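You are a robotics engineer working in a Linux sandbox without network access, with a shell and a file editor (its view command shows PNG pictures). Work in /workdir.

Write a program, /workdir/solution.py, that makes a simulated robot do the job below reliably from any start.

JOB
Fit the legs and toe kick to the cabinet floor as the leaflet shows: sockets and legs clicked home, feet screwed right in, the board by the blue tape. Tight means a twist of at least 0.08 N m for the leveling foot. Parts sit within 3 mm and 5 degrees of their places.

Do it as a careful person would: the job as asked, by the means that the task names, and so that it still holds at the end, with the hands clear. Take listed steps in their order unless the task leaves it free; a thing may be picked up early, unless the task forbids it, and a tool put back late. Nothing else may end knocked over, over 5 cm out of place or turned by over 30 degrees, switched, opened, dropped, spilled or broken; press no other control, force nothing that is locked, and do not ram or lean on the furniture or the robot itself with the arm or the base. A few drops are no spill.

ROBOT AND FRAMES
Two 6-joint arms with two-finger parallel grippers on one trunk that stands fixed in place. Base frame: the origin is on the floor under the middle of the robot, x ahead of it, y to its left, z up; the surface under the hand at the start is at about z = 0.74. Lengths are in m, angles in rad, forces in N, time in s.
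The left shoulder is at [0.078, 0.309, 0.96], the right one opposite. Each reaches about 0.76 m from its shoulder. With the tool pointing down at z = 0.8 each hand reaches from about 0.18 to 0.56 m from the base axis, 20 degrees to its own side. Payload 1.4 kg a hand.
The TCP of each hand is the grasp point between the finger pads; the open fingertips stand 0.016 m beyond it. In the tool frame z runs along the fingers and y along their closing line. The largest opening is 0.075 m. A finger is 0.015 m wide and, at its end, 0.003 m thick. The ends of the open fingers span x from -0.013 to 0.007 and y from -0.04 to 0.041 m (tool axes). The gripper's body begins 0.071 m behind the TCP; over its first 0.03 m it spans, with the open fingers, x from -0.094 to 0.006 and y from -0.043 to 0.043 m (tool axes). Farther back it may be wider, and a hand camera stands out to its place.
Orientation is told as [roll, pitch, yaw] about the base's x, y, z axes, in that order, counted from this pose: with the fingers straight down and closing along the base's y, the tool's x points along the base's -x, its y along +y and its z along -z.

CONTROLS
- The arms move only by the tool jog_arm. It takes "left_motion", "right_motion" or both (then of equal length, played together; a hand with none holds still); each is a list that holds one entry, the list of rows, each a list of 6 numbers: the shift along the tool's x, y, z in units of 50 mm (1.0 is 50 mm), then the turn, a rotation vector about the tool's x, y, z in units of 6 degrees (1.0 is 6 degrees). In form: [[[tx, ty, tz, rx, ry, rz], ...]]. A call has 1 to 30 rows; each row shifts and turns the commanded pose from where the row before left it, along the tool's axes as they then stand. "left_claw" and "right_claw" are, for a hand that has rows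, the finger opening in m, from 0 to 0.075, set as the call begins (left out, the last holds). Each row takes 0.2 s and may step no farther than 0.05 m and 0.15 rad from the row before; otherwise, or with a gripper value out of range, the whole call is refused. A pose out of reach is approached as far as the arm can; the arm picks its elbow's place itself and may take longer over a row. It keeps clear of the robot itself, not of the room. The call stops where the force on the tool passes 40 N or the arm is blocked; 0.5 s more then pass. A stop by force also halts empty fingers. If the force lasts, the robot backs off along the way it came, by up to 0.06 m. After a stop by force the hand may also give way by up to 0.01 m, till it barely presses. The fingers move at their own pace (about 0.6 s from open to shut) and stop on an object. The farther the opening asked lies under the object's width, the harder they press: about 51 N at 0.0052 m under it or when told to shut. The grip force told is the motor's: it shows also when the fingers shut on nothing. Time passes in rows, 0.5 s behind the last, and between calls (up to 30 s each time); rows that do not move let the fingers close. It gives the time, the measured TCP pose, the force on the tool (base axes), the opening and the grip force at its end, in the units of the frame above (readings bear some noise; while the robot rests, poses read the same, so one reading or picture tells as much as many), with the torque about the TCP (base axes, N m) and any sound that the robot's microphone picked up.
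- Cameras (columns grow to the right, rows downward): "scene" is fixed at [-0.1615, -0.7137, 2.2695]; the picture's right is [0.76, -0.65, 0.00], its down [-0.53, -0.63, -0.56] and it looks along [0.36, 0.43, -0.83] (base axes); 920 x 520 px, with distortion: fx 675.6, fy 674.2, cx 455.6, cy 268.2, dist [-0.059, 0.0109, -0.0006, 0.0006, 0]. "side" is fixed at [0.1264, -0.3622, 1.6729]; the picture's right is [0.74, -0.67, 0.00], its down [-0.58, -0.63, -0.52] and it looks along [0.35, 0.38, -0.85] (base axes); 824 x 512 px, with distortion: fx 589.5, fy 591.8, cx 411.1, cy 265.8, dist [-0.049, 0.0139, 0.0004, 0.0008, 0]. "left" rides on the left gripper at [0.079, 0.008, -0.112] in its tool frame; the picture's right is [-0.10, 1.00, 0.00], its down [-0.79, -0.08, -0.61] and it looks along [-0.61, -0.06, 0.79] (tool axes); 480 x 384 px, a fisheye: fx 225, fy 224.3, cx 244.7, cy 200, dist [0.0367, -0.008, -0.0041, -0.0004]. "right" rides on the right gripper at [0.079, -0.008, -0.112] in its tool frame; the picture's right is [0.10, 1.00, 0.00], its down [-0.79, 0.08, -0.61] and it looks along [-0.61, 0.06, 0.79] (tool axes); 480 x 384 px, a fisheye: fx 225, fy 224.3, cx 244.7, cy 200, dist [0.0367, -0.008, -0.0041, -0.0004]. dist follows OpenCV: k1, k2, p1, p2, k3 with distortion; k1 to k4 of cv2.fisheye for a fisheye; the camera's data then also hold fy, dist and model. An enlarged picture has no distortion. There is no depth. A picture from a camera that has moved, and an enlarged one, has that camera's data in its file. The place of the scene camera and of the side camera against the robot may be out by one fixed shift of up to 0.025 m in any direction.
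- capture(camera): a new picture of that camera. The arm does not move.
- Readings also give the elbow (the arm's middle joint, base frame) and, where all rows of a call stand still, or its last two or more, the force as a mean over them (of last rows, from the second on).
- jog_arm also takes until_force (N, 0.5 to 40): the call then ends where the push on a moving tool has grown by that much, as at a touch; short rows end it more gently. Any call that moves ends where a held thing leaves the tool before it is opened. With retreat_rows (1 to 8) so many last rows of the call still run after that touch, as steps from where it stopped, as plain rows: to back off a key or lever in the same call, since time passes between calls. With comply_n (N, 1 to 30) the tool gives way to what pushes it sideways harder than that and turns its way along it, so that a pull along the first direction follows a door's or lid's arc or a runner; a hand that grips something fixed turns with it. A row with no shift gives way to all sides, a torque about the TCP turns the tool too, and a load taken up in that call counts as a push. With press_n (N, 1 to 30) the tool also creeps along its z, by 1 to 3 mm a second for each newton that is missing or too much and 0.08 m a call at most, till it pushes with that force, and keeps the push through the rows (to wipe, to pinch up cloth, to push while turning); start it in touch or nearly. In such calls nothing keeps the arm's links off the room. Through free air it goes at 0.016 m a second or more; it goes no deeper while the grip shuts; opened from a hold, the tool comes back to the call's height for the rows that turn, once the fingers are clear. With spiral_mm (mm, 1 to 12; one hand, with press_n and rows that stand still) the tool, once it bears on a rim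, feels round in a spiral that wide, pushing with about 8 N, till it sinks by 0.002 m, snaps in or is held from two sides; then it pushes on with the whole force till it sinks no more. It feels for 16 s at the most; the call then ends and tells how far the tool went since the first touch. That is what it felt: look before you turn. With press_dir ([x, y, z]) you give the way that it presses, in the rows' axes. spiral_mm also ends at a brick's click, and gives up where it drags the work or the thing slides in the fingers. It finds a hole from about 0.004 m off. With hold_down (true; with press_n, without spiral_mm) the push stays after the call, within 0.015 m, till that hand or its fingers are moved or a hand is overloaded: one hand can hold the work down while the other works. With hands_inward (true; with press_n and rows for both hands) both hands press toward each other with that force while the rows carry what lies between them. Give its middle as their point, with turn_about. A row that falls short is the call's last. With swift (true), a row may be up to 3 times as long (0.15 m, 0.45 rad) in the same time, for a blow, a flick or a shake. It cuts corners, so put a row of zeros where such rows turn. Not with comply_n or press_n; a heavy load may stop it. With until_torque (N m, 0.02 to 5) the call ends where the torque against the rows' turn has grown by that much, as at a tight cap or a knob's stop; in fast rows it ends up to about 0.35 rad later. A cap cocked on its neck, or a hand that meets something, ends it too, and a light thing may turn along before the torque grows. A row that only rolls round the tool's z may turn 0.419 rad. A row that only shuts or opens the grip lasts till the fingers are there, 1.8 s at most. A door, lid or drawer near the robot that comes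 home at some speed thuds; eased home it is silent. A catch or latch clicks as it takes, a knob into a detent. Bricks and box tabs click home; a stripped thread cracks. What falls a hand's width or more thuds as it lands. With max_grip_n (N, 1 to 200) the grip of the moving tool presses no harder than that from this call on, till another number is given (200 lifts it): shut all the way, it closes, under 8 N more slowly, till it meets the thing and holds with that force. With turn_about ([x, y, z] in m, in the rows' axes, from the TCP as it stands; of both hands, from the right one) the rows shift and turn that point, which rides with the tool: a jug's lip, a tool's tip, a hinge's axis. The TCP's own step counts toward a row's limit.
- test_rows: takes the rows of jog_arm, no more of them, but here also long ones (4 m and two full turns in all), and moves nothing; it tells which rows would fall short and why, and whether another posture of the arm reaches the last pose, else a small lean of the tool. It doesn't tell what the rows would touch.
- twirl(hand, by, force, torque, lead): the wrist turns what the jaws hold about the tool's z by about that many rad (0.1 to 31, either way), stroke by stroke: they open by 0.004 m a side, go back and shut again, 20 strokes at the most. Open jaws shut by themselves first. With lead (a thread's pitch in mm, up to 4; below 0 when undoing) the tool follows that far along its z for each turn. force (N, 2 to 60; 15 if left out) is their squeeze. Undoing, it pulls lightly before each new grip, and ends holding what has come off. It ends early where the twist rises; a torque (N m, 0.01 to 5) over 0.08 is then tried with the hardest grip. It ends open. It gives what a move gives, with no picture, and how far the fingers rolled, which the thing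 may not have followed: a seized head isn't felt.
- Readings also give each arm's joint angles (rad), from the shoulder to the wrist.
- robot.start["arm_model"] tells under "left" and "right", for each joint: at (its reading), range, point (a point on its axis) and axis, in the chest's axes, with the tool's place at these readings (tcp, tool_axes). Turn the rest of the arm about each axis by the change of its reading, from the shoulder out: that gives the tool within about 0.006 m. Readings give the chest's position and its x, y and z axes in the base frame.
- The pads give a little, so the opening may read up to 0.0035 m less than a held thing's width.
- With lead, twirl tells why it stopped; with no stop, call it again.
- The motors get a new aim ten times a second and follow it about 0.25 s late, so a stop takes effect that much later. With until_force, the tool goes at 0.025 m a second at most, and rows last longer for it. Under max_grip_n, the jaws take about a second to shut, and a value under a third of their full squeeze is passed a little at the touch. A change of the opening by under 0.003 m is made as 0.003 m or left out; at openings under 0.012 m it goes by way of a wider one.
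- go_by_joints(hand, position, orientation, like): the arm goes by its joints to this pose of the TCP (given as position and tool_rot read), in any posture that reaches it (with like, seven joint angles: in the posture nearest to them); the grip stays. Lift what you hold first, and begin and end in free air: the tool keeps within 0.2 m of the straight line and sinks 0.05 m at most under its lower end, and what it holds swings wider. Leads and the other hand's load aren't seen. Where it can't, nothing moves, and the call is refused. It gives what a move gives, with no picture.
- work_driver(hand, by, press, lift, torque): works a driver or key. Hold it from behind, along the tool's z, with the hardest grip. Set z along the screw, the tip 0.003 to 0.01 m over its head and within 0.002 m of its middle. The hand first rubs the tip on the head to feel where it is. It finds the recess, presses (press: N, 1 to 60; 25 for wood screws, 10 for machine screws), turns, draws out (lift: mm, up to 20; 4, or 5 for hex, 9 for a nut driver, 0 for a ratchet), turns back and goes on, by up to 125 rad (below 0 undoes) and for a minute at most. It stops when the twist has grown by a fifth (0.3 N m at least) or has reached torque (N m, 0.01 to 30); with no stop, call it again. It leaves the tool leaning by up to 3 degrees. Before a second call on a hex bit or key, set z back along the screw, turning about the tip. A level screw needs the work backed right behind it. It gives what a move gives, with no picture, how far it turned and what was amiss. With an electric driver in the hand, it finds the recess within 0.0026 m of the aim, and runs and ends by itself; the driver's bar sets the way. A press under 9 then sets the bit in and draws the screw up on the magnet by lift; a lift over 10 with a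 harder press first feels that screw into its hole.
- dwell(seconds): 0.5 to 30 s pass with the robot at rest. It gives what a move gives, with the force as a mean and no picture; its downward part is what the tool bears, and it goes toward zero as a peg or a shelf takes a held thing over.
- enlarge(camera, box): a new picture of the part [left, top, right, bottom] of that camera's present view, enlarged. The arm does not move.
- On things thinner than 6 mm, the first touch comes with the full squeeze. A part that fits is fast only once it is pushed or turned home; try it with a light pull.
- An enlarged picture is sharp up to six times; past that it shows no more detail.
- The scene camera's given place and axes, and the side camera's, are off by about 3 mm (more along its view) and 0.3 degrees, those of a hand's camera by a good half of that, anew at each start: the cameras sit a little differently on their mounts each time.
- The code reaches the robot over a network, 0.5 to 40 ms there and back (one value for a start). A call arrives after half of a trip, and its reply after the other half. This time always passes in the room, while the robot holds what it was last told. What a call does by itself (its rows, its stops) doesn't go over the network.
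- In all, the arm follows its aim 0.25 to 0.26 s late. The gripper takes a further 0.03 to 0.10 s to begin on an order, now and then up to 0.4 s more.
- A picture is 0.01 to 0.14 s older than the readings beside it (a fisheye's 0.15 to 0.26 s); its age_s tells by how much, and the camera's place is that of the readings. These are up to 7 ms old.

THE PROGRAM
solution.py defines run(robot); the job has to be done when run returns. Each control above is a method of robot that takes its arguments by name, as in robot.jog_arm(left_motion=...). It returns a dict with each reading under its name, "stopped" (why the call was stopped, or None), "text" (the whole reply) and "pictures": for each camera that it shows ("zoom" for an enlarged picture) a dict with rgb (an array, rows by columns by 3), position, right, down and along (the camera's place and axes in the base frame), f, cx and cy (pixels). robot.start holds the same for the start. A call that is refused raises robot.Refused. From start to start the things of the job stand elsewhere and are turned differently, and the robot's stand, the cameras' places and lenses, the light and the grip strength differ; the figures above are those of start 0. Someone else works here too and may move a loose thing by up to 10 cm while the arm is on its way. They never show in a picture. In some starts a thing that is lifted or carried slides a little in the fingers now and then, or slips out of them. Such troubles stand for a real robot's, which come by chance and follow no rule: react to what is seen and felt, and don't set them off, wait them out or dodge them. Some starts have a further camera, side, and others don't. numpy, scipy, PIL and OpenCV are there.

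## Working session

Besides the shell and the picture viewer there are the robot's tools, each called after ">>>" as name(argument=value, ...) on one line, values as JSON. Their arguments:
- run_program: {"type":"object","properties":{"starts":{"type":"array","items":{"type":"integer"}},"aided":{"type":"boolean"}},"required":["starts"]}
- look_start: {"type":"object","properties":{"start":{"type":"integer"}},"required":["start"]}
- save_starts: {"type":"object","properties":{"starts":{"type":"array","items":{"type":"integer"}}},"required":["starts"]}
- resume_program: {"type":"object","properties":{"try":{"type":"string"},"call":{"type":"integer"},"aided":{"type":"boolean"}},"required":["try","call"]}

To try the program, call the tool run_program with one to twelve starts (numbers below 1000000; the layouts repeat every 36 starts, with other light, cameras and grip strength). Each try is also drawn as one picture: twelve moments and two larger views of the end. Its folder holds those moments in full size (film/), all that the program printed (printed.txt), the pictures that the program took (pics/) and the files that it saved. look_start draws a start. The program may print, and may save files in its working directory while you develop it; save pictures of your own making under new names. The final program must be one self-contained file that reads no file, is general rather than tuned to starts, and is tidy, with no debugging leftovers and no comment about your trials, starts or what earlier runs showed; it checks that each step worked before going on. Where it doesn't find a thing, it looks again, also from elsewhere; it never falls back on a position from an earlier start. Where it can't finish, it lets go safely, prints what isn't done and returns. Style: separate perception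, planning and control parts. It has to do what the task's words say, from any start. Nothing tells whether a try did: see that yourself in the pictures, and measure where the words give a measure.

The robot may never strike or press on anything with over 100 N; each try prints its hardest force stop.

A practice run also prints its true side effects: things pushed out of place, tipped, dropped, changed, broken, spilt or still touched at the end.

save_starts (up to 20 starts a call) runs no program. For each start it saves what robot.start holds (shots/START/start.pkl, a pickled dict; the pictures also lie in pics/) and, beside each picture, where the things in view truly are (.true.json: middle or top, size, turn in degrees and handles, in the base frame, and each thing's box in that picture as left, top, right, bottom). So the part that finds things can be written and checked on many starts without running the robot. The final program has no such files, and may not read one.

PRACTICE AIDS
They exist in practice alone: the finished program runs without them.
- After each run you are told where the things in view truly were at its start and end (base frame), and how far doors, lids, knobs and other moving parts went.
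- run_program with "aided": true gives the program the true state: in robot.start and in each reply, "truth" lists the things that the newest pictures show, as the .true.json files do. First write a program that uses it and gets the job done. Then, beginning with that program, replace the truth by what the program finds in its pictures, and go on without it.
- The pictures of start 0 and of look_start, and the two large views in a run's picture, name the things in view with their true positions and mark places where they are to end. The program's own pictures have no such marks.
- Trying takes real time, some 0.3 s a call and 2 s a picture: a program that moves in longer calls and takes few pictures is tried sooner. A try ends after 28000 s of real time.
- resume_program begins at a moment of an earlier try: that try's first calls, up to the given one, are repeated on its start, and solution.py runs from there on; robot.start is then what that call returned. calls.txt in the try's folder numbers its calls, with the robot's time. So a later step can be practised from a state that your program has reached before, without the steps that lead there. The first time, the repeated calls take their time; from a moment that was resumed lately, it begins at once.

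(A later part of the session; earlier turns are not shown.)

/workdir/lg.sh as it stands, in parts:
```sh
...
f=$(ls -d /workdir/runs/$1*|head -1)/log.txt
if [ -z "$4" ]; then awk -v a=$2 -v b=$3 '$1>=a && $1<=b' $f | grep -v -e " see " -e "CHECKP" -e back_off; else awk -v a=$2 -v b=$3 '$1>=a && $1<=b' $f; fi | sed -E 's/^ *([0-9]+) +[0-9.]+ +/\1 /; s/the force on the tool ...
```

```bash
cd /workdir; grep "TRUE\|gauge_left\|regrip\|square\|go > \[\|!" runs/062_start55/log.txt | sed -E 's/^ *([0-9]+) +[0-9.]+ +/\1 /; s/ +/ /g; s/clip\(/c(/g; s/foot\(([^ ]+ [^ ]+) [^ ]+ (t.) y[^)]*\)/f(\1 \2)/g; s/array//g' | cut -c1-170 | head -50
```

```text
1314 gauge_left_board > [3.4 5.0 -0.8][-6.9 0.1 0.0] T:board[3.7 120.4 51.0] t7 y0
1314 regrip_board left
1326 gauge_left_board > [-0.6 5.5 -0.7][-7.9 0.0 0.0] T:board[-0.3 121.1 52.0] t8 y0
1337 gauge_left_board > [-1.0 5.5 -1.4][-7.5 0.0 -0.0] T:board[-0.3 121.1 52.0] t8 y0
1337 square_clips
1348 go > [6.0 -0.3 -0.0] [('[8.9 -1.4 2.2]', 0.0), ('[7.4 1.2 0.9]', 0.0)]
1349 TRUE [([-6., 1., 3.]), ([-6., -1., 1.])] T:board[-0.3 120.1 52.0] t6 y0 c(0 12 21 t5 y0) f(-0 -0 t0) c(-1 12 21 t6 y0) f(0 0 t0)
1350 go > [6.0 -0.3 -9.0] [('[9.2 -2.2 -8.7]', 0.0), ('[8.3 3.0 -9.9]', 0.0)]
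1351 TRUE [([-1., -0., 2.]), ([-2., 0., 2.])] T:board[-1.1 117.1 53.0] t0 y0 c(0 12 20 t0 y0) f(-0 -0 t0) c(-1 13 20 t0 y1) f(0 0 t0)
1352 go > [6.0 -0.3 -9.0] [('[9.2 -2.5 -8.2]', 0.0), ('[8.3 3.1 -9.6]', 0.0)]
1353 TRUE [([-2., 0., -0.]), ([-1., 2., -1.])] T:board[-1.1 117.1 53.0] t0 y0 c(0 12 20 t0 y0) f(-0 -0 t0) c(-1 13 20 t0 y1) f(0 0 t0)
1354 go > [5.0 -0.2 -9.0] [('[8.1 -2.1 -8.2]', 0.0), ('[7.1 2.3 -9.8]', 0.0)]
1355 TRUE [([-0., 0., -1.]), ([ 0., 0., -1.])] T:board[-1.1 117.1 53.0] t0 y0 c(0 12 20 t0 y0) f(-0 -0 t0) c(-1 13 20 t0 y1) f(0 0 t0)
1356 go > [1.0 -0.0 -9.0] [('[-0.1 1.2 -11.3]', 0.0), ('[0.7 0.2 -11.1]', 0.0)]
1357 TRUE [([ 2., -1., -1.]), ([ 2., 1., -1.])] T:board[-1.1 117.1 53.0] t0 y0 c(0 12 20 t0 y0) f(-0 -0 t0) c(-1 13 20 t0 y1) f(0 0 t0)
1358 go > [-12.0 0.6 -8.0] [('[-12.2 1.3 -10.8]', 0.0), ('[-13.6 0.6 -11.6]', 0.0)]
1359 TRUE [([ 2., -0., -1.]), ([ 2., 2., -1.])] T:board[-1.1 117.1 53.0] t0 y0 c(0 12 20 t0 y0) f(-0 -0 t0) c(-1 13 20 t0 y1) f(0 0 t0)
1373 gauge_left_board > [-1.1 1.6 -0.7][-1.2 -0.0 0.1] T:board[-1.1 117.1 53.0] t1 y0
1373 square_clips
1385 go > [6.0 -0.3 0.0] [('[13.3 -2.2 3.7]', 0.0), ('[8.3 0.8 1.0]', 0.0)]
1386 TRUE [([-4., -1., 3.]), ([-4., -0., 2.])] T:board[-1.1 116.1 53.0] t0 y0 c(0 12 20 t0 y0) f(-0 -0 t0) c(-1 13 20 t1 y1) f(0 0 t0)
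1387 go > [6.0 -0.3 -9.0] [('[14.8 -1.6 1.5]', 0.0), ('[9.4 2.0 -9.6]', 0.0)]
1388 TRUE [([-11., -4., 18.]), ([-2., 1., 1.])] T:board[-0.1 116.2 53.0] t0 y0 c(0 12 20 t0 y0) f(1 0 t0) c(0 12 20 t0 y1) f(1 -1 t0)
1389 go > [6.0 -0.3 -9.0] [('[15.7 -1.5 2.0]', 0.0), ('[9.8 2.0 -9.0]', 0.0)]
1390 TRUE [([-11., -4., 12.]), ([-1., 3., -1.])] T:board[-0.1 117.2 53.0] t0 y0 c(0 13 20 t0 y-1) f(1 1 t0) c(0 12 20 t0 y1) f(1 -1 t0)
1391 go > [5.0 -0.2 -9.0] [('[15.5 -1.6 1.8]', 0.0), ('[8.0 0.7 -9.5]', 0.0)]
1392 TRUE [([-7., -4., 12.]), ([-1., -0., -1.])] T:board[-0.1 117.2 53.0] t0 y0 c(0 13 20 t0 y-1) f(1 1 t0) c(0 12 20 t1 y1) f(0 -1 t0)
1393 go > [1.0 -0.0 -9.0] [('[14.7 -2.0 2.3]', 0.0), ('[1.0 0.6 -10.8]', 0.0)]
1394 TRUE [([-1., -3., 7.]), ([ 1., 1., -1.])] T:board[-0.1 116.2 53.0] t0 y0 c(0 13 20 t0 y-1) f(1 1 t0) c(0 12 20 t1 y1) f(0 -1 t0)
1395 go > [-12.0 0.6 -8.0] [('[-9.5 2.6 -8.7]', 0.0), ('[-12.9 0.6 -10.8]', 0.0)]
1396 TRUE [([ 2., -1., -1.]), ([ 2., 2., -2.])] T:board[-0.3 121.1 51.0] t9 y0 c(1 13 21 t5 y0) f(1 1 t0) c(1 11 22 t7 y1) f(0 -1 t0)
1410 gauge_left_board > [-0.8 5.1 -1.5][-6.9 0.1 0.0] T:board[-0.3 121.1 51.0] t8 y0
```

```bash
cd /workdir; ls; wc src/*.py; cat src/f_fit.py
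```

```text
__pycache__
b1.py
b2.py
b3.py
b3_0.pkl
b3_1.pkl
b4.py
b5.py
bev.pkl
c1.py
c2.py
c3.py
c4.py
c5.py
c6.py
cal.pkl
cal2.pkl
dev_1.py
dev_2.py
dev_b.py
dev_c.py
dev_f.py
dev_head.py
dev_k.py
dev_lean.py
dev_main.py
dev_r.py
dev_s.py
dev_survey.py
dev_t.py
dev_x.py
dev_y.py
devcam.py
devexp.py
devkin.py
devlib.py
dv.sh
e1.py
e2.py
ed.py
go.sh
h1.py
lg.sh
lib_truth.py
log.txt
m0.txt
m1.txt
mk.sh
mock.py
mont.py
pics
runs
shots
show_truth.py
sol.py
solution.py
src
src_bak1
src_bak10
src_bak11
src_bak12
src_bak13
src_bak14
src_bak2
src_bak3
src_bak4
src_bak5
src_bak6
src_bak7
src_bak8
src_bak9
start0
t1.py
t2.py
t3.py
t4.py
t5.py
t6.py
t7.py
t8.py
t9.py
u1.py
u2.py
u3.py
u4.py
u5.py
u6.py
u7.py
u8.py
u9.py
v
w0.py
w1.py
w2.py
w3.py
w4.py
w5.py
w6.py
w7.py
x1.py
x10.py
x11.py
x12.py
x13.py
x14.py
x15.py
x16.py
x17.py
x18.py
x19.py
x2.py
x20.py
x21.py
x22.py
x23.py
x24.py
x25.py
x26.py
x27.py
x28.py
x29.py
x3.py
x30.py
x31.py
x32.py
x33.py
x34.py
x35.py
x4.py
x40.py
x41.py
x42.py
x43.py
x44.py
x45.py
x46.py
x47.py
x5.py
x6.py
x7.py
x8.py
x9.py
y1.py
y2.py
z1.py
z2.py
z3.py
z4.py
z5.py
   477   3327  23989 src/a_base.py
   457   3219  26491 src/b_see.py
   514   4173  31859 src/c_plan.py
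   298   1850  16026 src/d_act.py
   423   2871  25597 src/e_job.py
   522   3154  27086 src/f_fit.py
   168    673   7094 src/g_job.py
  2859  19267 158142 total


DIP = 7 * MM  # fine moves end with this much of a descent
FULL_TURN = 2 * np.pi * THREAD_LENGTH / THREAD_PITCH  # takes a foot to the end of its thread
FREE_RUN, SURELY_TIGHT = FULL_TURN - 45 * DEG, FULL_TURN + 90 * DEG
TIGHT = 0.08  # N m
BOARD_WEIGHT = 3.0
RUNNING_PUSH, TIGHTENING_PUSH = 5.0, 13.0  # these raise the friction of the socket, against which a foot is turned


class Fitter:
    """The hands' skills. Each checks its result and raises Setback if that is amiss."""

    def __init__(self, world, planner, scout):
        self.world, self.planner, self.scout = world, planner, scout

    # ---------------------------------------------------------------- taking and leaving

    def over(self, arm, tool, thing):
        """The tool's pose, raised until the fingertips clear the top of the thing."""
        top = apply(thing.pose, thing.shape.corners)[:, 2].max()
        return self.planner.above(arm, tool, max(HOVER, top + 28 * MM - tool[2, 3]))

    def rise_from(self, arm, thing):
        """Lift the open fingers clear of a thing."""
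        top = apply(thing.pose, thing.shape.corners)[:, 2].max()
        arm.steer(self.planner.way_up(arm, max(HOVER, top + 28 * MM - arm.pose[2, 3])), step=7 * MM)

    def close_in(self, arm, thing, grasp, opening, measure, alone=True):
        """Bring the open fingers round a thing, measuring it anew on the way. They stay over whatever their tips touch."""
        planned, raised = thing.middle, 0.0
        self.scout.go(arm, arm.linkage.read_joints(self.over(arm, thing.pose @ grasp, thing)), opening, alone)
        for count in range(7):
            measure(count > 0)
            goal = shift(0, 0, raised) @ thing.pose @ grasp
            if np.linalg.norm(thing.middle - planned) > 25 * MM or arm.linkage.slack(arm.linkage.read_joints(goal)) < -0.05:
                raise Setback(f"the {thing.shape.name} is not where the hand can take it")
            if np.linalg.norm(place_of(goal) - place_of(arm.pose)) < (1.5 + 0.3 * count) * MM:
                break
            stopped = arm.steer(goal, 6 * MM, DIP, until_force=10)
            short = arm.pose[2, 3] - goal[2, 3]
            if stopped or short > 2.5 * MM and arm.read_pose[2, 3] - arm.aim[2, 3] > 4.5 * MM:
                raised += max(short, 0) + 1 * MM
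                if raised > 7.5 * MM:
                    raise Setback(f"something is in the fingers' way to the {thing.shape.name}")
        arm.tare()

    def seize(self, move):
        """Close the fingers on a loose thing; returns the opening with which they came."""
        arm, thing = move.arm, move.thing
        opening = self.planner.roomy_costs(arm, (thing.pose @ move.grasp)[None], move.width, HOVER, [thing])[1][0]
        self.close_in(arm, thing, move.grasp, opening, lambda again: self.scout.sight(arm, thing, again))
        arm.grip()
        self.world.loose.remove(thing)
        arm.load = Load(thing, inverse(arm.pose) @ thing.pose, move.width)
        arm.load.seat[1, 3] -= apply(arm.load.seat, thing.shape.middle)[1]
        return opening

    def take(self, move):
        arm, thing, opening = move.arm, move.thing, self.seize(move)
        if not arm.holds(move.width) or arm.steer(self.planner.above(arm, arm.pose, HOVER), 8 * MM, until_force=14):
            self.world.lose(thing)
            self.let_go(arm, opening)
            raise Setback(f"the {thing.shape.name} did not come up with the hand")
        self.check_hold(arm)
        if not self.scout.sight_load(arm, 0.0):
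            raise Setback(f"the {thing.shape.name} in the hand can't be made out")
        aside = np.clip(apply(arm.load.seat, thing.shape.middle)[1], -2 * MM, 2 * MM)
        arm.linkage.errors[12] -= aside / 2
        arm.load.seat[1, 3] -= aside / 2

    @staticmethod
    def check_hold(arm):
        if not arm.holds(arm.load.width):
            raise Setback(f"the {arm.load.thing.shape.name} slipped out of the hand")

    def let_go(self, arm, opening):
        """Open the fingers and lift them clear of what they held."""
        thing = arm.load.thing
        arm.relax()
        thing.pose, arm.load = arm.pose @ arm.load.seat, None
        arm.play([], claw=opening, rest=4)
        self.rise_from(arm, thing)

    def carry(self, arm, goal, rise, pressed=False):
        """Bring the load over its goal; returns the goal as spun for the arm, and the opening to let go with."""
        goal, opening = self.planner.spin_for(arm, goal, rise, pressed)
        self.scout.go(arm, arm.linkage.read_joints(shift(0, 0, rise) @ goal @ inverse(arm.load.seat)))
        self.check_hold(arm)
        return goal, opening

    def set_down(self, arm, goal):
        """Stand or lay the load on the panel."""
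        thing = arm.load.thing
        goal, opening = self.carry(arm, goal, 22 * MM)
        seen_level = inverse(self.world.panel.pose)
        goal = self.scout.sight_panel(arm, arm.view()).pose @ seen_level @ goal
        if thing.shape is not BOARD:
            self.scout.sight_load(arm, 0.2)
        goal = spun_like(goal, thing.pose) if thing.shape.round else goal
        for height in (9 * MM, 5 * MM):
            arm.steer(shift(0, 0, height) @ goal @ inverse(arm.load.seat), 6 * MM, DIP)
        arm.tare()
        arm.steer(shift(0, 0, -2.5 * MM) @ goal @ inverse(arm.load.seat), step=1.5 * MM, until_force=3.5)
        self.let_go(arm, opening)
        self.world.loose.append(thing)
        if thing.shape is not BOARD:
            self.scout.sight(arm, thing)

    def back_off(self, arm):
        """Lift a hand out from among the parts."""
        arm.relax()
        if self.planner.clearance(arm, arm.joints[None], arm.width, load=arm.load)[0] < 15 * MM:
            if not arm.load and 5 * MM < arm.width < 60 * MM:
                arm.play([], claw=arm.width + 12 * MM, rest=4)
            arm.steer(self.planner.way_up(arm, 45 * MM), step=6 * MM, until_force=20)

    def put_aside(self, arm):
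        """Set the load down wherever the hand can."""
        self.set_down(arm, self.planner.resting_place(arm))

    def lower_and_let_go(self, arm):
        """As a last resort, lower the load straight down until it rests on something, and leave it there."""
        arm.tare()
        bottom = apply(arm.pose @ arm.load.seat, arm.load.thing.shape.corners)[:, 2].min()
        arm.steer(shift(0, 0, TABLE_Z - bottom) @ arm.pose, step=2 * MM, until_force=4)
        self.let_go(arm, opening_for(arm.load.width))

    def rake(self, thing, arm, tool, draw):
        """Hook a part that is too far to grasp and draw it nearer, without the push from above that would tip it."""
        self.close_in(arm, thing, inverse(thing.pose) @ tool, 0.0, lambda again: self.scout.sight(arm, thing, again))
        start = shift(0, 0, 1 * MM) @ arm.pose
        for share in (0.08, 0.2, 0.5, 1):
            if arm.steer(shift(*share * draw) @ start, step=4 * MM, until_force=12):
                break
        thing.pose = shift(*place_of(arm.pose) - place_of(start)) @ thing.pose
        self.world.lose(thing)
        self.unhook(arm, draw)

    def unhook(self, arm, draw):
        arm.relax()
        arm.steer(self.planner.above(arm, shift(*-6 * MM * unit(draw)) @ arm.pose, 40 * MM), step=6 * MM)

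    def pull_panel(self, arm, tool, draw):
        """Hook the panel's far edge with the shut fingertips, and draw the panel a little nearer."""
        panel = self.world.panel
        hook = inverse(panel.pose) @ tool
        self.scout.go(arm, arm.linkage.read_joints(self.planner.above(arm, tool, 25 * MM)), 0.0)
        for height in (14 * MM, 9 * MM):
            self.scout.sight_panel(arm, arm.view())
            arm.steer(self.planner.above(arm, panel.pose @ hook, height), step=6 * MM, until_force=8)
        arm.tare()
        arm.steer(panel.pose @ hook, step=1.5 * MM, until_force=3)
        shares = np.linspace(0, 1, 12)[:, None]
        poses, push = shift(*(shares * (draw + 7 * MM * unit(draw))).T) @ arm.pose, 6 * unit(draw) - 2.5 * UP
        arm.bear(poses, np.minimum(4 * shares, 1) * push, FINGERTIP, [arm.lag] * len(poses), until_force=22)
        self.unhook(arm, draw)
        self.world.move_panel(shift(*draw) @ panel.pose)
        self.scout.check_panel()

    # ---------------------------------------------------------------- putting parts in

    def line_up(self, arm, gauge):
        """Steer the load to just over the mouth of its place, as the gauge shows it; returns its home."""
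        load, shape = arm.load, arm.load.thing.shape
        for count in range(10):
            self.check_hold(arm)
            home = gauge()
            home = spun_like(home, load.thing.pose) if shape.round else home
            misses = apply(inverse(home) @ load.thing.pose, TIPS.get(shape, np.zeros((1, 3))))
            misses[:, :2] -= TIPS.get(shape, np.zeros((1, 3)))[:, :2]
            gap, aside = misses[:, 2].min() - DEPTH[shape], np.linalg.norm(misses[:, :2], axis=1).max()
            askew = np.linalg.norm(rotation_vector(load.thing.pose @ inverse(home)))
            near = (0.45 + 0.2 * count + 0.8 * (shape is BOARD)) * MM
            if count and gap < 8 * MM and aside < near and askew < (1.2 + 0.2 * count) * DEG:
                break
            if askew > 5 * DEG and np.isinf(self.planner.pose_costs(arm, (home @ inverse(load.seat))[None], load.width, 0, reserve=0)[0]):
                raise Setback(f"the {shape.name} has shifted in the hand")
            wanted = home @ shift(0, 0, DEPTH[shape] + (4.5 if count else 6.5) * MM)
            if askew < 0.7 * DEG and shape is not BOARD:
                wanted[:3, :3] = load.thing.pose[:3, :3]
            arm.steer(wanted @ inverse(load.seat), 4 * MM, DIP, until_force=9)
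        return home

    def slide_in(self, arm, gauge, rest=0.0):
        """Slide the load into the mouth of its place and on toward its rest height.

        Returns the plunge and its depth at which the load is to rest, or None twice if the load does not enter.
        """
        load, shape = arm.load, arm.load.thing.shape
        for _ in range(2):
            home = self.line_up(arm, gauge)
            height = apply(inverse(home) @ load.thing.pose, TIPS.get(shape, np.zeros((1, 3))))[:, 2].mean()
            plunge, mouth = Plunge(arm, place_of(load.seat) * (shape is not BOARD), -home[:3, 2]), height - DEPTH[shape]
            plunge.go(mouth + 8 * MM)
            if plunge.depth < mouth + 5 * MM:
                plunge.wiggle(5, 2.5 * MM)
                plunge.go(mouth + 9 * MM)
            self.check_hold(arm)
            if plunge.depth > mouth + 5 * MM:
                plunge.go(height - rest + 1 * MM, until_force=7)
                return plunge, height - rest
            plunge.go(mouth - 9 * MM)
        return None, None

    @staticmethod
    def press_home(plunge, force, done):
        """Press until done; in between, let the hand give way to whatever wedges the load."""
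        for attempt in range(3):
            if not done():
                if attempt:
                    plunge.arm.relax()
                    plunge.start = shift(*-plunge.depth * plunge.down) @ plunge.arm.pose
                    plunge.wiggle(min(force, 12), 1.5 * MM)
                plunge.press(force + 3 * attempt, done)

    def present(self, arm, hole):
        """Bring the load over its place and see how it now sits in the hand; returns the opening to let go with.

        A leg is measured on the way, over the bare panel, for its end is lost against a dark socket.
        """
        shape = arm.load.thing.shape
        home, rise = self.world.home(shape, hole), DEPTH[shape] + 18 * MM
        if shape is LEG:
            inward = 70 * MM * unit((place_of(self.world.panel.pose) - place_of(home)) * [1, 1, 0])
            goal = self.planner.spin_for(arm, home, rise, True)[0]
            joints = arm.linkage.read_joints(shift(*inward + rise * UP) @ goal @ inverse(arm.load.seat))
            if arm.linkage.slack(joints) > SLACK / 2:
                self.scout.go(arm, joints)
                self.check_hold(arm)
                self.scout.sight_load(arm, 0.18)
        opening = self.carry(arm, home, rise, shape in CLICKING)[1]
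        if shape is not LEG:
            self.scout.sight_load(arm, 0.22)
        return opening

    def insert(self, arm, hole, lean):
        """Slide the load into its place and press it home; what takes it may lean by so many degrees."""
        shape, clicks = arm.load.thing.shape, arm.clicks
        rest = THREAD_LENGTH if shape is FOOT else 0.0
        for _ in range(2):
            opening = self.present(arm, hole)
            plunge, bottom = self.slide_in(arm, lambda: self.scout.gauge(arm, hole, lean), rest)
            if plunge:
                break
        else:
            raise Setback(f"the {shape.name} would not go into its place")
        if shape in CLICKING:
            self.press_home(plunge, 32, lambda: arm.clicks > clicks)
        else:
            plunge.press(5)
            self.press_home(plunge, 7, lambda: plunge.depth > bottom - 2 * MM)
        unheard = shape in CLICKING and arm.clicks <= clicks
        self.leave(arm, hole, opening, rest, -np.inf if unheard else 3.5 * MM, arm.clicks > clicks)

    def press_again(self, move, hole):
        """Grip a part that stands in its place without having clicked, and press it home."""
        arm, opening = move.arm, self.seize(move)
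        self.check_hold(arm)
        clicks = arm.clicks
        self.press_home(Plunge(arm, place_of(arm.load.seat)), 32, lambda: arm.clicks > clicks)
        self.leave(arm, hole, opening, 0.0, (3.5 if arm.clicks > clicks else 1.5) * MM, arm.clicks > clicks)

    def leave(self, arm, hole, opening, rest, tolerance, clicked):
        """Let go of a part in its place, and see that it stands within the tolerance of its rest height."""
        thing, shape, home = arm.load.thing, arm.load.thing.shape, clicked
        self.let_go(arm, opening)
        thing.pose = self.world.home(shape, hole) @ shift(0, 0, rest)
        self.world.fitted[shape, hole] = thing
        try:
            height = self.scout.height_of_fitted(arm, shape, hole, rise=2.5 if clicked else 5)
            home = clicked if height is None else height < rest + tolerance
        finally:
            if not home:
                self.world.unfit(shape, hole)
        if not home:
            raise Setback(f"the {shape.name} did not go right home")

    # ---------------------------------------------------------------- the board

    def follow_panel(self, arm, board):
        """From above the board shows poorly, so a hand finds its way to it by the panel."""
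        local = inverse(self.world.panel.pose) @ board.pose
        self.scout.match_panel(arm, arm.view())
        board.pose = self.world.panel.pose @ local

    def draw_board(self, board, squeeze):
        """Lift the board out of its stand by both ends, and stand it on the table nearer to the panel."""
        (pincher, pinch), (presser, touch) = self.planner.end_holds(board)
        back = -np.sign(pinch[0, 3])  # along the board, toward the end that is pressed on
        self.close_in(presser, board, shift(back * 9 * MM) @ touch, 0.0, lambda again: self.follow_panel(presser, board))
        self.close_in(pincher, board, pinch, BOARD_OPENING, lambda again: self.follow_panel(pincher, board), alone=False)
        pincher.grip(30)
        back, draw = back * board.pose[:3, 0], self.planner.board_shift(board)
        presser.steer(shift(*-9 * MM * back) @ presser.pose, step=3 * MM)
        clamp, rise, half = Clamp({presser: -back, pincher: back}), 28 * MM * UP, BOARD_WEIGHT / 2
        try:
            for offset, lift in ((np.zeros(3), 0), (rise / 2, half), (rise, half), (rise + draw, half)):
                clamp.go(offset, squeeze, lift)
                if pincher.width < 9 * MM or clamp.closure > 35 * MM:
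                    raise Setback("the fingers slid off the board's ends")
            board.pose = shift(*draw) @ board.pose
        finally:
            clamp.go(np.r_[clamp.offset[:2], -2 * MM], squeeze, -0.5)
            clamp.go(clamp.offset, 0, max_grip_n=5)
            pincher.play([], claw=BOARD_OPENING, rest=4)
            presser.steer(shift(*12 * MM * back) @ presser.pose, step=4 * MM)
            for arm in (presser, pincher):
                self.rise_from(arm, board)

    def take_board(self, move, pinch):
        """Pinch the board lightly, so that it swings into line with the fingers, and only then grip it hard and lift it.

        Returns False if its stand keeps it from swinging, or wedges it.
        """
        arm, board = move.arm, move.thing
        self.close_in(arm, board, pinch, BOARD_OPENING, lambda again: self.follow_panel(arm, board))
        arm.grip(25)
        if arm.width < move.width + 1.5 * MM:
            arm.relax()
            arm.grip()
            arm.relax()
        height = arm.pose[2, 3]
        if arm.width < move.width + 0.4 * MM:
            arm.steer(self.planner.way_up(arm, 36 * MM), step=3 * MM, until_force=22)
        if arm.pose[2, 3] < height + 22 * MM:
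            arm.relax()
            arm.play([], claw=BOARD_OPENING, rest=4)
            self.rise_from(arm, board)
            return False
        self.world.loose.remove(board)
        arm.load = Load(board, inverse(move.grasp), move.width)
        self.check_hold(arm)
        if abs(move.grasp[0, 3]) > 20 * MM:  # off its middle, the board may have tipped in the fingers
            self.scout.gauge_held_board(arm, anew=True)
        return True

    def insert_board(self, arm):
        """Slide the board down into both channels; it arrives with its foot swung away from the legs."""
        arrival = self.planner.board_lean(arm) @ shift(0, 9 * MM, 0) @ turn("x", 7 * DEG)
        self.carry(arm, self.world.home(BOARD, None) @ arrival, DEPTH[BOARD] + 25 * MM)
        self.scout.gauge_held_board(arm, anew=True)
        lean, nudge = self.planner.board_lean(arm), Nudge(arm)
        plunge, bottom = self.slide_in(arm, lambda: self.scout.gauge_held_board(arm) @ lean)
        if not plunge:
            raise Setback("the board would not go into the clips")
        plunge.press(8)
        if plunge.depth < bottom - 4 * MM:
            self.press_home(plunge, 14, lambda: plunge.depth > bottom - 4 * MM)
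        arm.relax()
        self.leave_board(nudge)

    def stand_board(self, nudge, along):
        """Stand the board on the floors of its channels, against their inner walls and so far along from their middle."""
        arm = nudge.arm
        arm.steer(shift(0, 0, 3 * MM) @ arm.pose, step=2 * MM)
        home = self.scout.gauge_held_board(arm)
        _, aside, height = apply(inverse(home) @ arm.load.thing.pose, TIPS[BOARD]).T
        if np.abs(aside).max() > 6 * MM or height.max() > 10 * MM:
            raise Setback("the board is not in its channels")
        inward, home = -home[:3, 1], home @ shift(along, 0, 0) @ turn("x", -1 * DEG)
        nudge.to(home @ shift(0, 0, 2.5 * MM))
        for height in (2.0, 0.0):
            nudge.to(home @ shift(0, -1.2 * MM, height * MM), 1.0 * inward)

    def square_clips(self, touches):
        """Stroke the clips' rings down onto their flanges while pushing them out against their sockets, and ease off.

        A clip has play on its socket, and lies tipped over under the board until its ring has been drawn out so.
        """
        for (arm, hole), touch in touches.items():
            over = self.world.home(CLIP, hole) @ shift(0, -15 * MM, 12 * MM) @ touch
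            self.scout.go(arm, arm.linkage.read_joints(over), 0.0, alone=len(touches) == 1)
            for back in (8 * MM, 5 * MM):
                self.scout.sight_panel(arm, arm.view())
                arm.steer(self.world.home(CLIP, hole) @ shift(0, -back, 0) @ touch, 5 * MM, DIP)
        outward = self.world.panel.pose[:3, 1]
        clamp = Clamp({arm: outward for arm, _ in touches})
        for ahead, depth, push, weight in ((6, 0, 3.5, 0), (6, 9, 3.5, 3), (6, 9, 3.5, 0), (5, 9, 1, 0), (1, 9, 0, 0), (-12, 8, 0, 0)):
            clamp.go((ahead * outward - depth * UP) * MM, push, -weight)
        for arm, _ in touches:
            arm.steer(self.planner.above(arm, shift(*-8 * MM * outward) @ arm.pose, 20 * MM), step=6 * MM)

    def regrip_board(self, arm, load):
        arm.steer(self.world.home(BOARD, None) @ inverse(load.seat), step=2 * MM)
        arm.grip(18)
        arm.grip()
        self.world.loose.remove(load.thing)
        arm.load = load
        self.check_hold(arm)

    def leave_board(self, nudge):
        """Stand the board in the middle of its channels and let go of it; grip it again for as long as it is off the middle."""
        arm, load, along = nudge.arm, nudge.arm.load, 0.0
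        for count in range(5):
            if count:
                self.regrip_board(arm, load)
            self.stand_board(nudge, along)
            arm.play([], claw=LEAVING_OPENING, rest=10)
            arm.load = None
            self.world.loose.append(load.thing)
            miss = self.scout.gauge_left_board(arm, load.thing)
            if miss is None or abs(miss[0]) < (1.0 + 0.2 * count) * MM:
                break
            along = np.clip(along - 0.6 * miss[0], -3 * MM, 3 * MM)
        self.rise_from(arm, load.thing)
        self.right_board(load.thing)

    def right_board(self, board):
        """Square the clips under the board for as long as it leans in them."""
        miss = self.scout.inspect_board(board)
        for push in (3.0, 2.5, 4.0, None):
            if miss is None or abs(miss[0]) > 2.5 * MM or abs(miss[2]) > 6 * MM:
                break
            if np.linalg.norm(miss[:3]) < 2.6 * MM and np.linalg.norm(miss[3:]) < 3.5 * DEG:
                self.world.loose.remove(board)
                self.world.fitted[BOARD, None] = board
                return
            for touches in self.planner.ring_touches() if push else ():
                self.square_clips(touches)
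            miss = self.scout.inspect_board(board) if push else None
        raise Setback("the board does not stand straight in its clips")

    # ---------------------------------------------------------------- screwing

    def foot_height(self, arm, hole):
        height = self.scout.height_of_fitted(arm, FOOT, hole)
        if height is None:
            raise Setback("the foot to be screwed in can't be made out")
        return height

    def stroke(self, crank, hole, steps, push):
        def counted():
            for step in steps:
                self.world.turned[hole] += step
                yield step

        crank.stroke(counted(), push)

    def watch_crank(self, crank, hole):
        """Check that the open hand is still round the foot's home, and that the foot sinks as it should."""
        height = self.foot_height(crank.arm, hole)
        if np.linalg.norm(crank.miss(self.world.home(FOOT, hole))[:2]) > 4 * MM:
            raise Setback("the hand has strayed from the foot")
        if abs(height - crank.height) > 3.2 * MM:
            self.world.turned[hole] = np.clip(FULL_TURN * (1 - (height - 1 * MM) / THREAD_LENGTH), 0, FREE_RUN)
            self.world.tight.discard(hole)
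            raise Setback("the foot does not follow its thread")

    def screw(self, hole):
        """Screw a foot in until it is tight."""
        foot, turned = self.world.fitted[FOOT, hole], self.world.turned
        height = THREAD_LENGTH * max(1 - turned[hole] / FULL_TURN, 0)
        foot.pose = self.world.home(FOOT, hole) @ shift(0, 0, THREAD_LENGTH / 2)
        arm, grasp, sweep = self.planner.stroke(foot)
        foot.pose = self.world.home(FOOT, hole) @ shift(0, 0, height)
        self.close_in(arm, foot, grasp, opening_for(FOOT_WIDTH), lambda again: self.foot_height(arm, hole))
        crank = Crank(arm, self.world.home(FOOT, hole), grasp, sweep, height)
        crank.rehearse(lambda: self.scout.sight_panel(arm, arm.view()) and self.world.home(FOOT, hole))
        while turned[hole] < FREE_RUN - 1 * DEG:
            self.stroke(crank, hole, [min(sweep, FREE_RUN - turned[hole])], RUNNING_PUSH)
            self.watch_crank(crank, hole)
        (self.tighten_with_clip if hole in CLIP_HOLES else self.tighten)(crank, hole)
        self.watch_crank(crank, hole)
        self.world.screwed.add(hole)
        self.rise_from(arm, foot)

    def tighten(self, crank, hole):
        """Turn a foot on past the end of its thread, where its leg turns along, and press harder until the twist is enough."""
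        push = TIGHTENING_PUSH
        while hole not in self.world.tight:
            if push > 2 * TIGHTENING_PUSH:
                raise Setback("the foot does not come tight")
            self.stroke(crank, hole, np.array([0.8, 0.1, 0.1]) * crank.sweep, push)
            if self.world.turned[hole] > SURELY_TIGHT:
                push += 4
                if crank.added_twist > TIGHT:
                    self.world.tight.add(hole)

    def tighten_with_clip(self, crank, hole):
        """Turn a foot on in small steps until it is tight, while the other hand's camera watches the clip on its leg.

        A clip that is taken past its home is taken on round, for turning back would loosen the foot.
        """
        channel, span, world = apply(self.world.home(CLIP, hole), CLIP_CHANNEL.middle), 24 * DEG, self.world
        seen = []  # the clip's turn, and the foot's

        def next_step():
            """How far to turn on; None if the clip is hidden where it matters."""
            yaw = self.scout.clip_turn(watcher, hole)
            if yaw is None:
                far = hole in world.tight and seen and seen[-1][0] % (2 * np.pi) + seen[-1][1] - world.turned[hole] > 2 * span
                return span if far else None
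            seen.append((yaw, world.turned[hole]))
            yaws = np.array(seen)[:, 0]
            followed = wrap(np.median(yaws[:5]) - yaws[-2:])
            if followed.min() > 2.5 * DEG or crank.added_twist > TIGHT * (1.2 if followed[-1] > 1 * DEG else 1.8):
                world.tight.add(hole)
            if hole not in world.tight:
                return (0.2 if followed[-1] > 2.5 * DEG else 1.5 if followed[-1] > 1 * DEG else 3.2) * DEG
            left = yaw % (2 * np.pi)
            return 0.0 if abs(yaw) < 4.5 * DEG else max(left - 14 * DEG, 0.7 * left)

        def steps():
            room = span
            while room > 1 * DEG and (step := next_step()):
                yield min(room, step)
                room -= step

        for first in np.array([0, 0.5, 1, 0.25, 0.75]) * (crank.sweep - span):
            crank.swing(first + span)
            swept = crank.arm.body()
            crank.swing(first)
            watcher = self.scout.post_watcher(crank.arm, channel, 0.38, 50 * DEG, swept)
            for _ in range(25):
                step = next_step()
                if step == 0:
                    return
                if step is None:
                    break
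                self.stroke(crank, hole, steps(), TIGHTENING_PUSH)
        raise Setback("the clip does not come round to its place")
```

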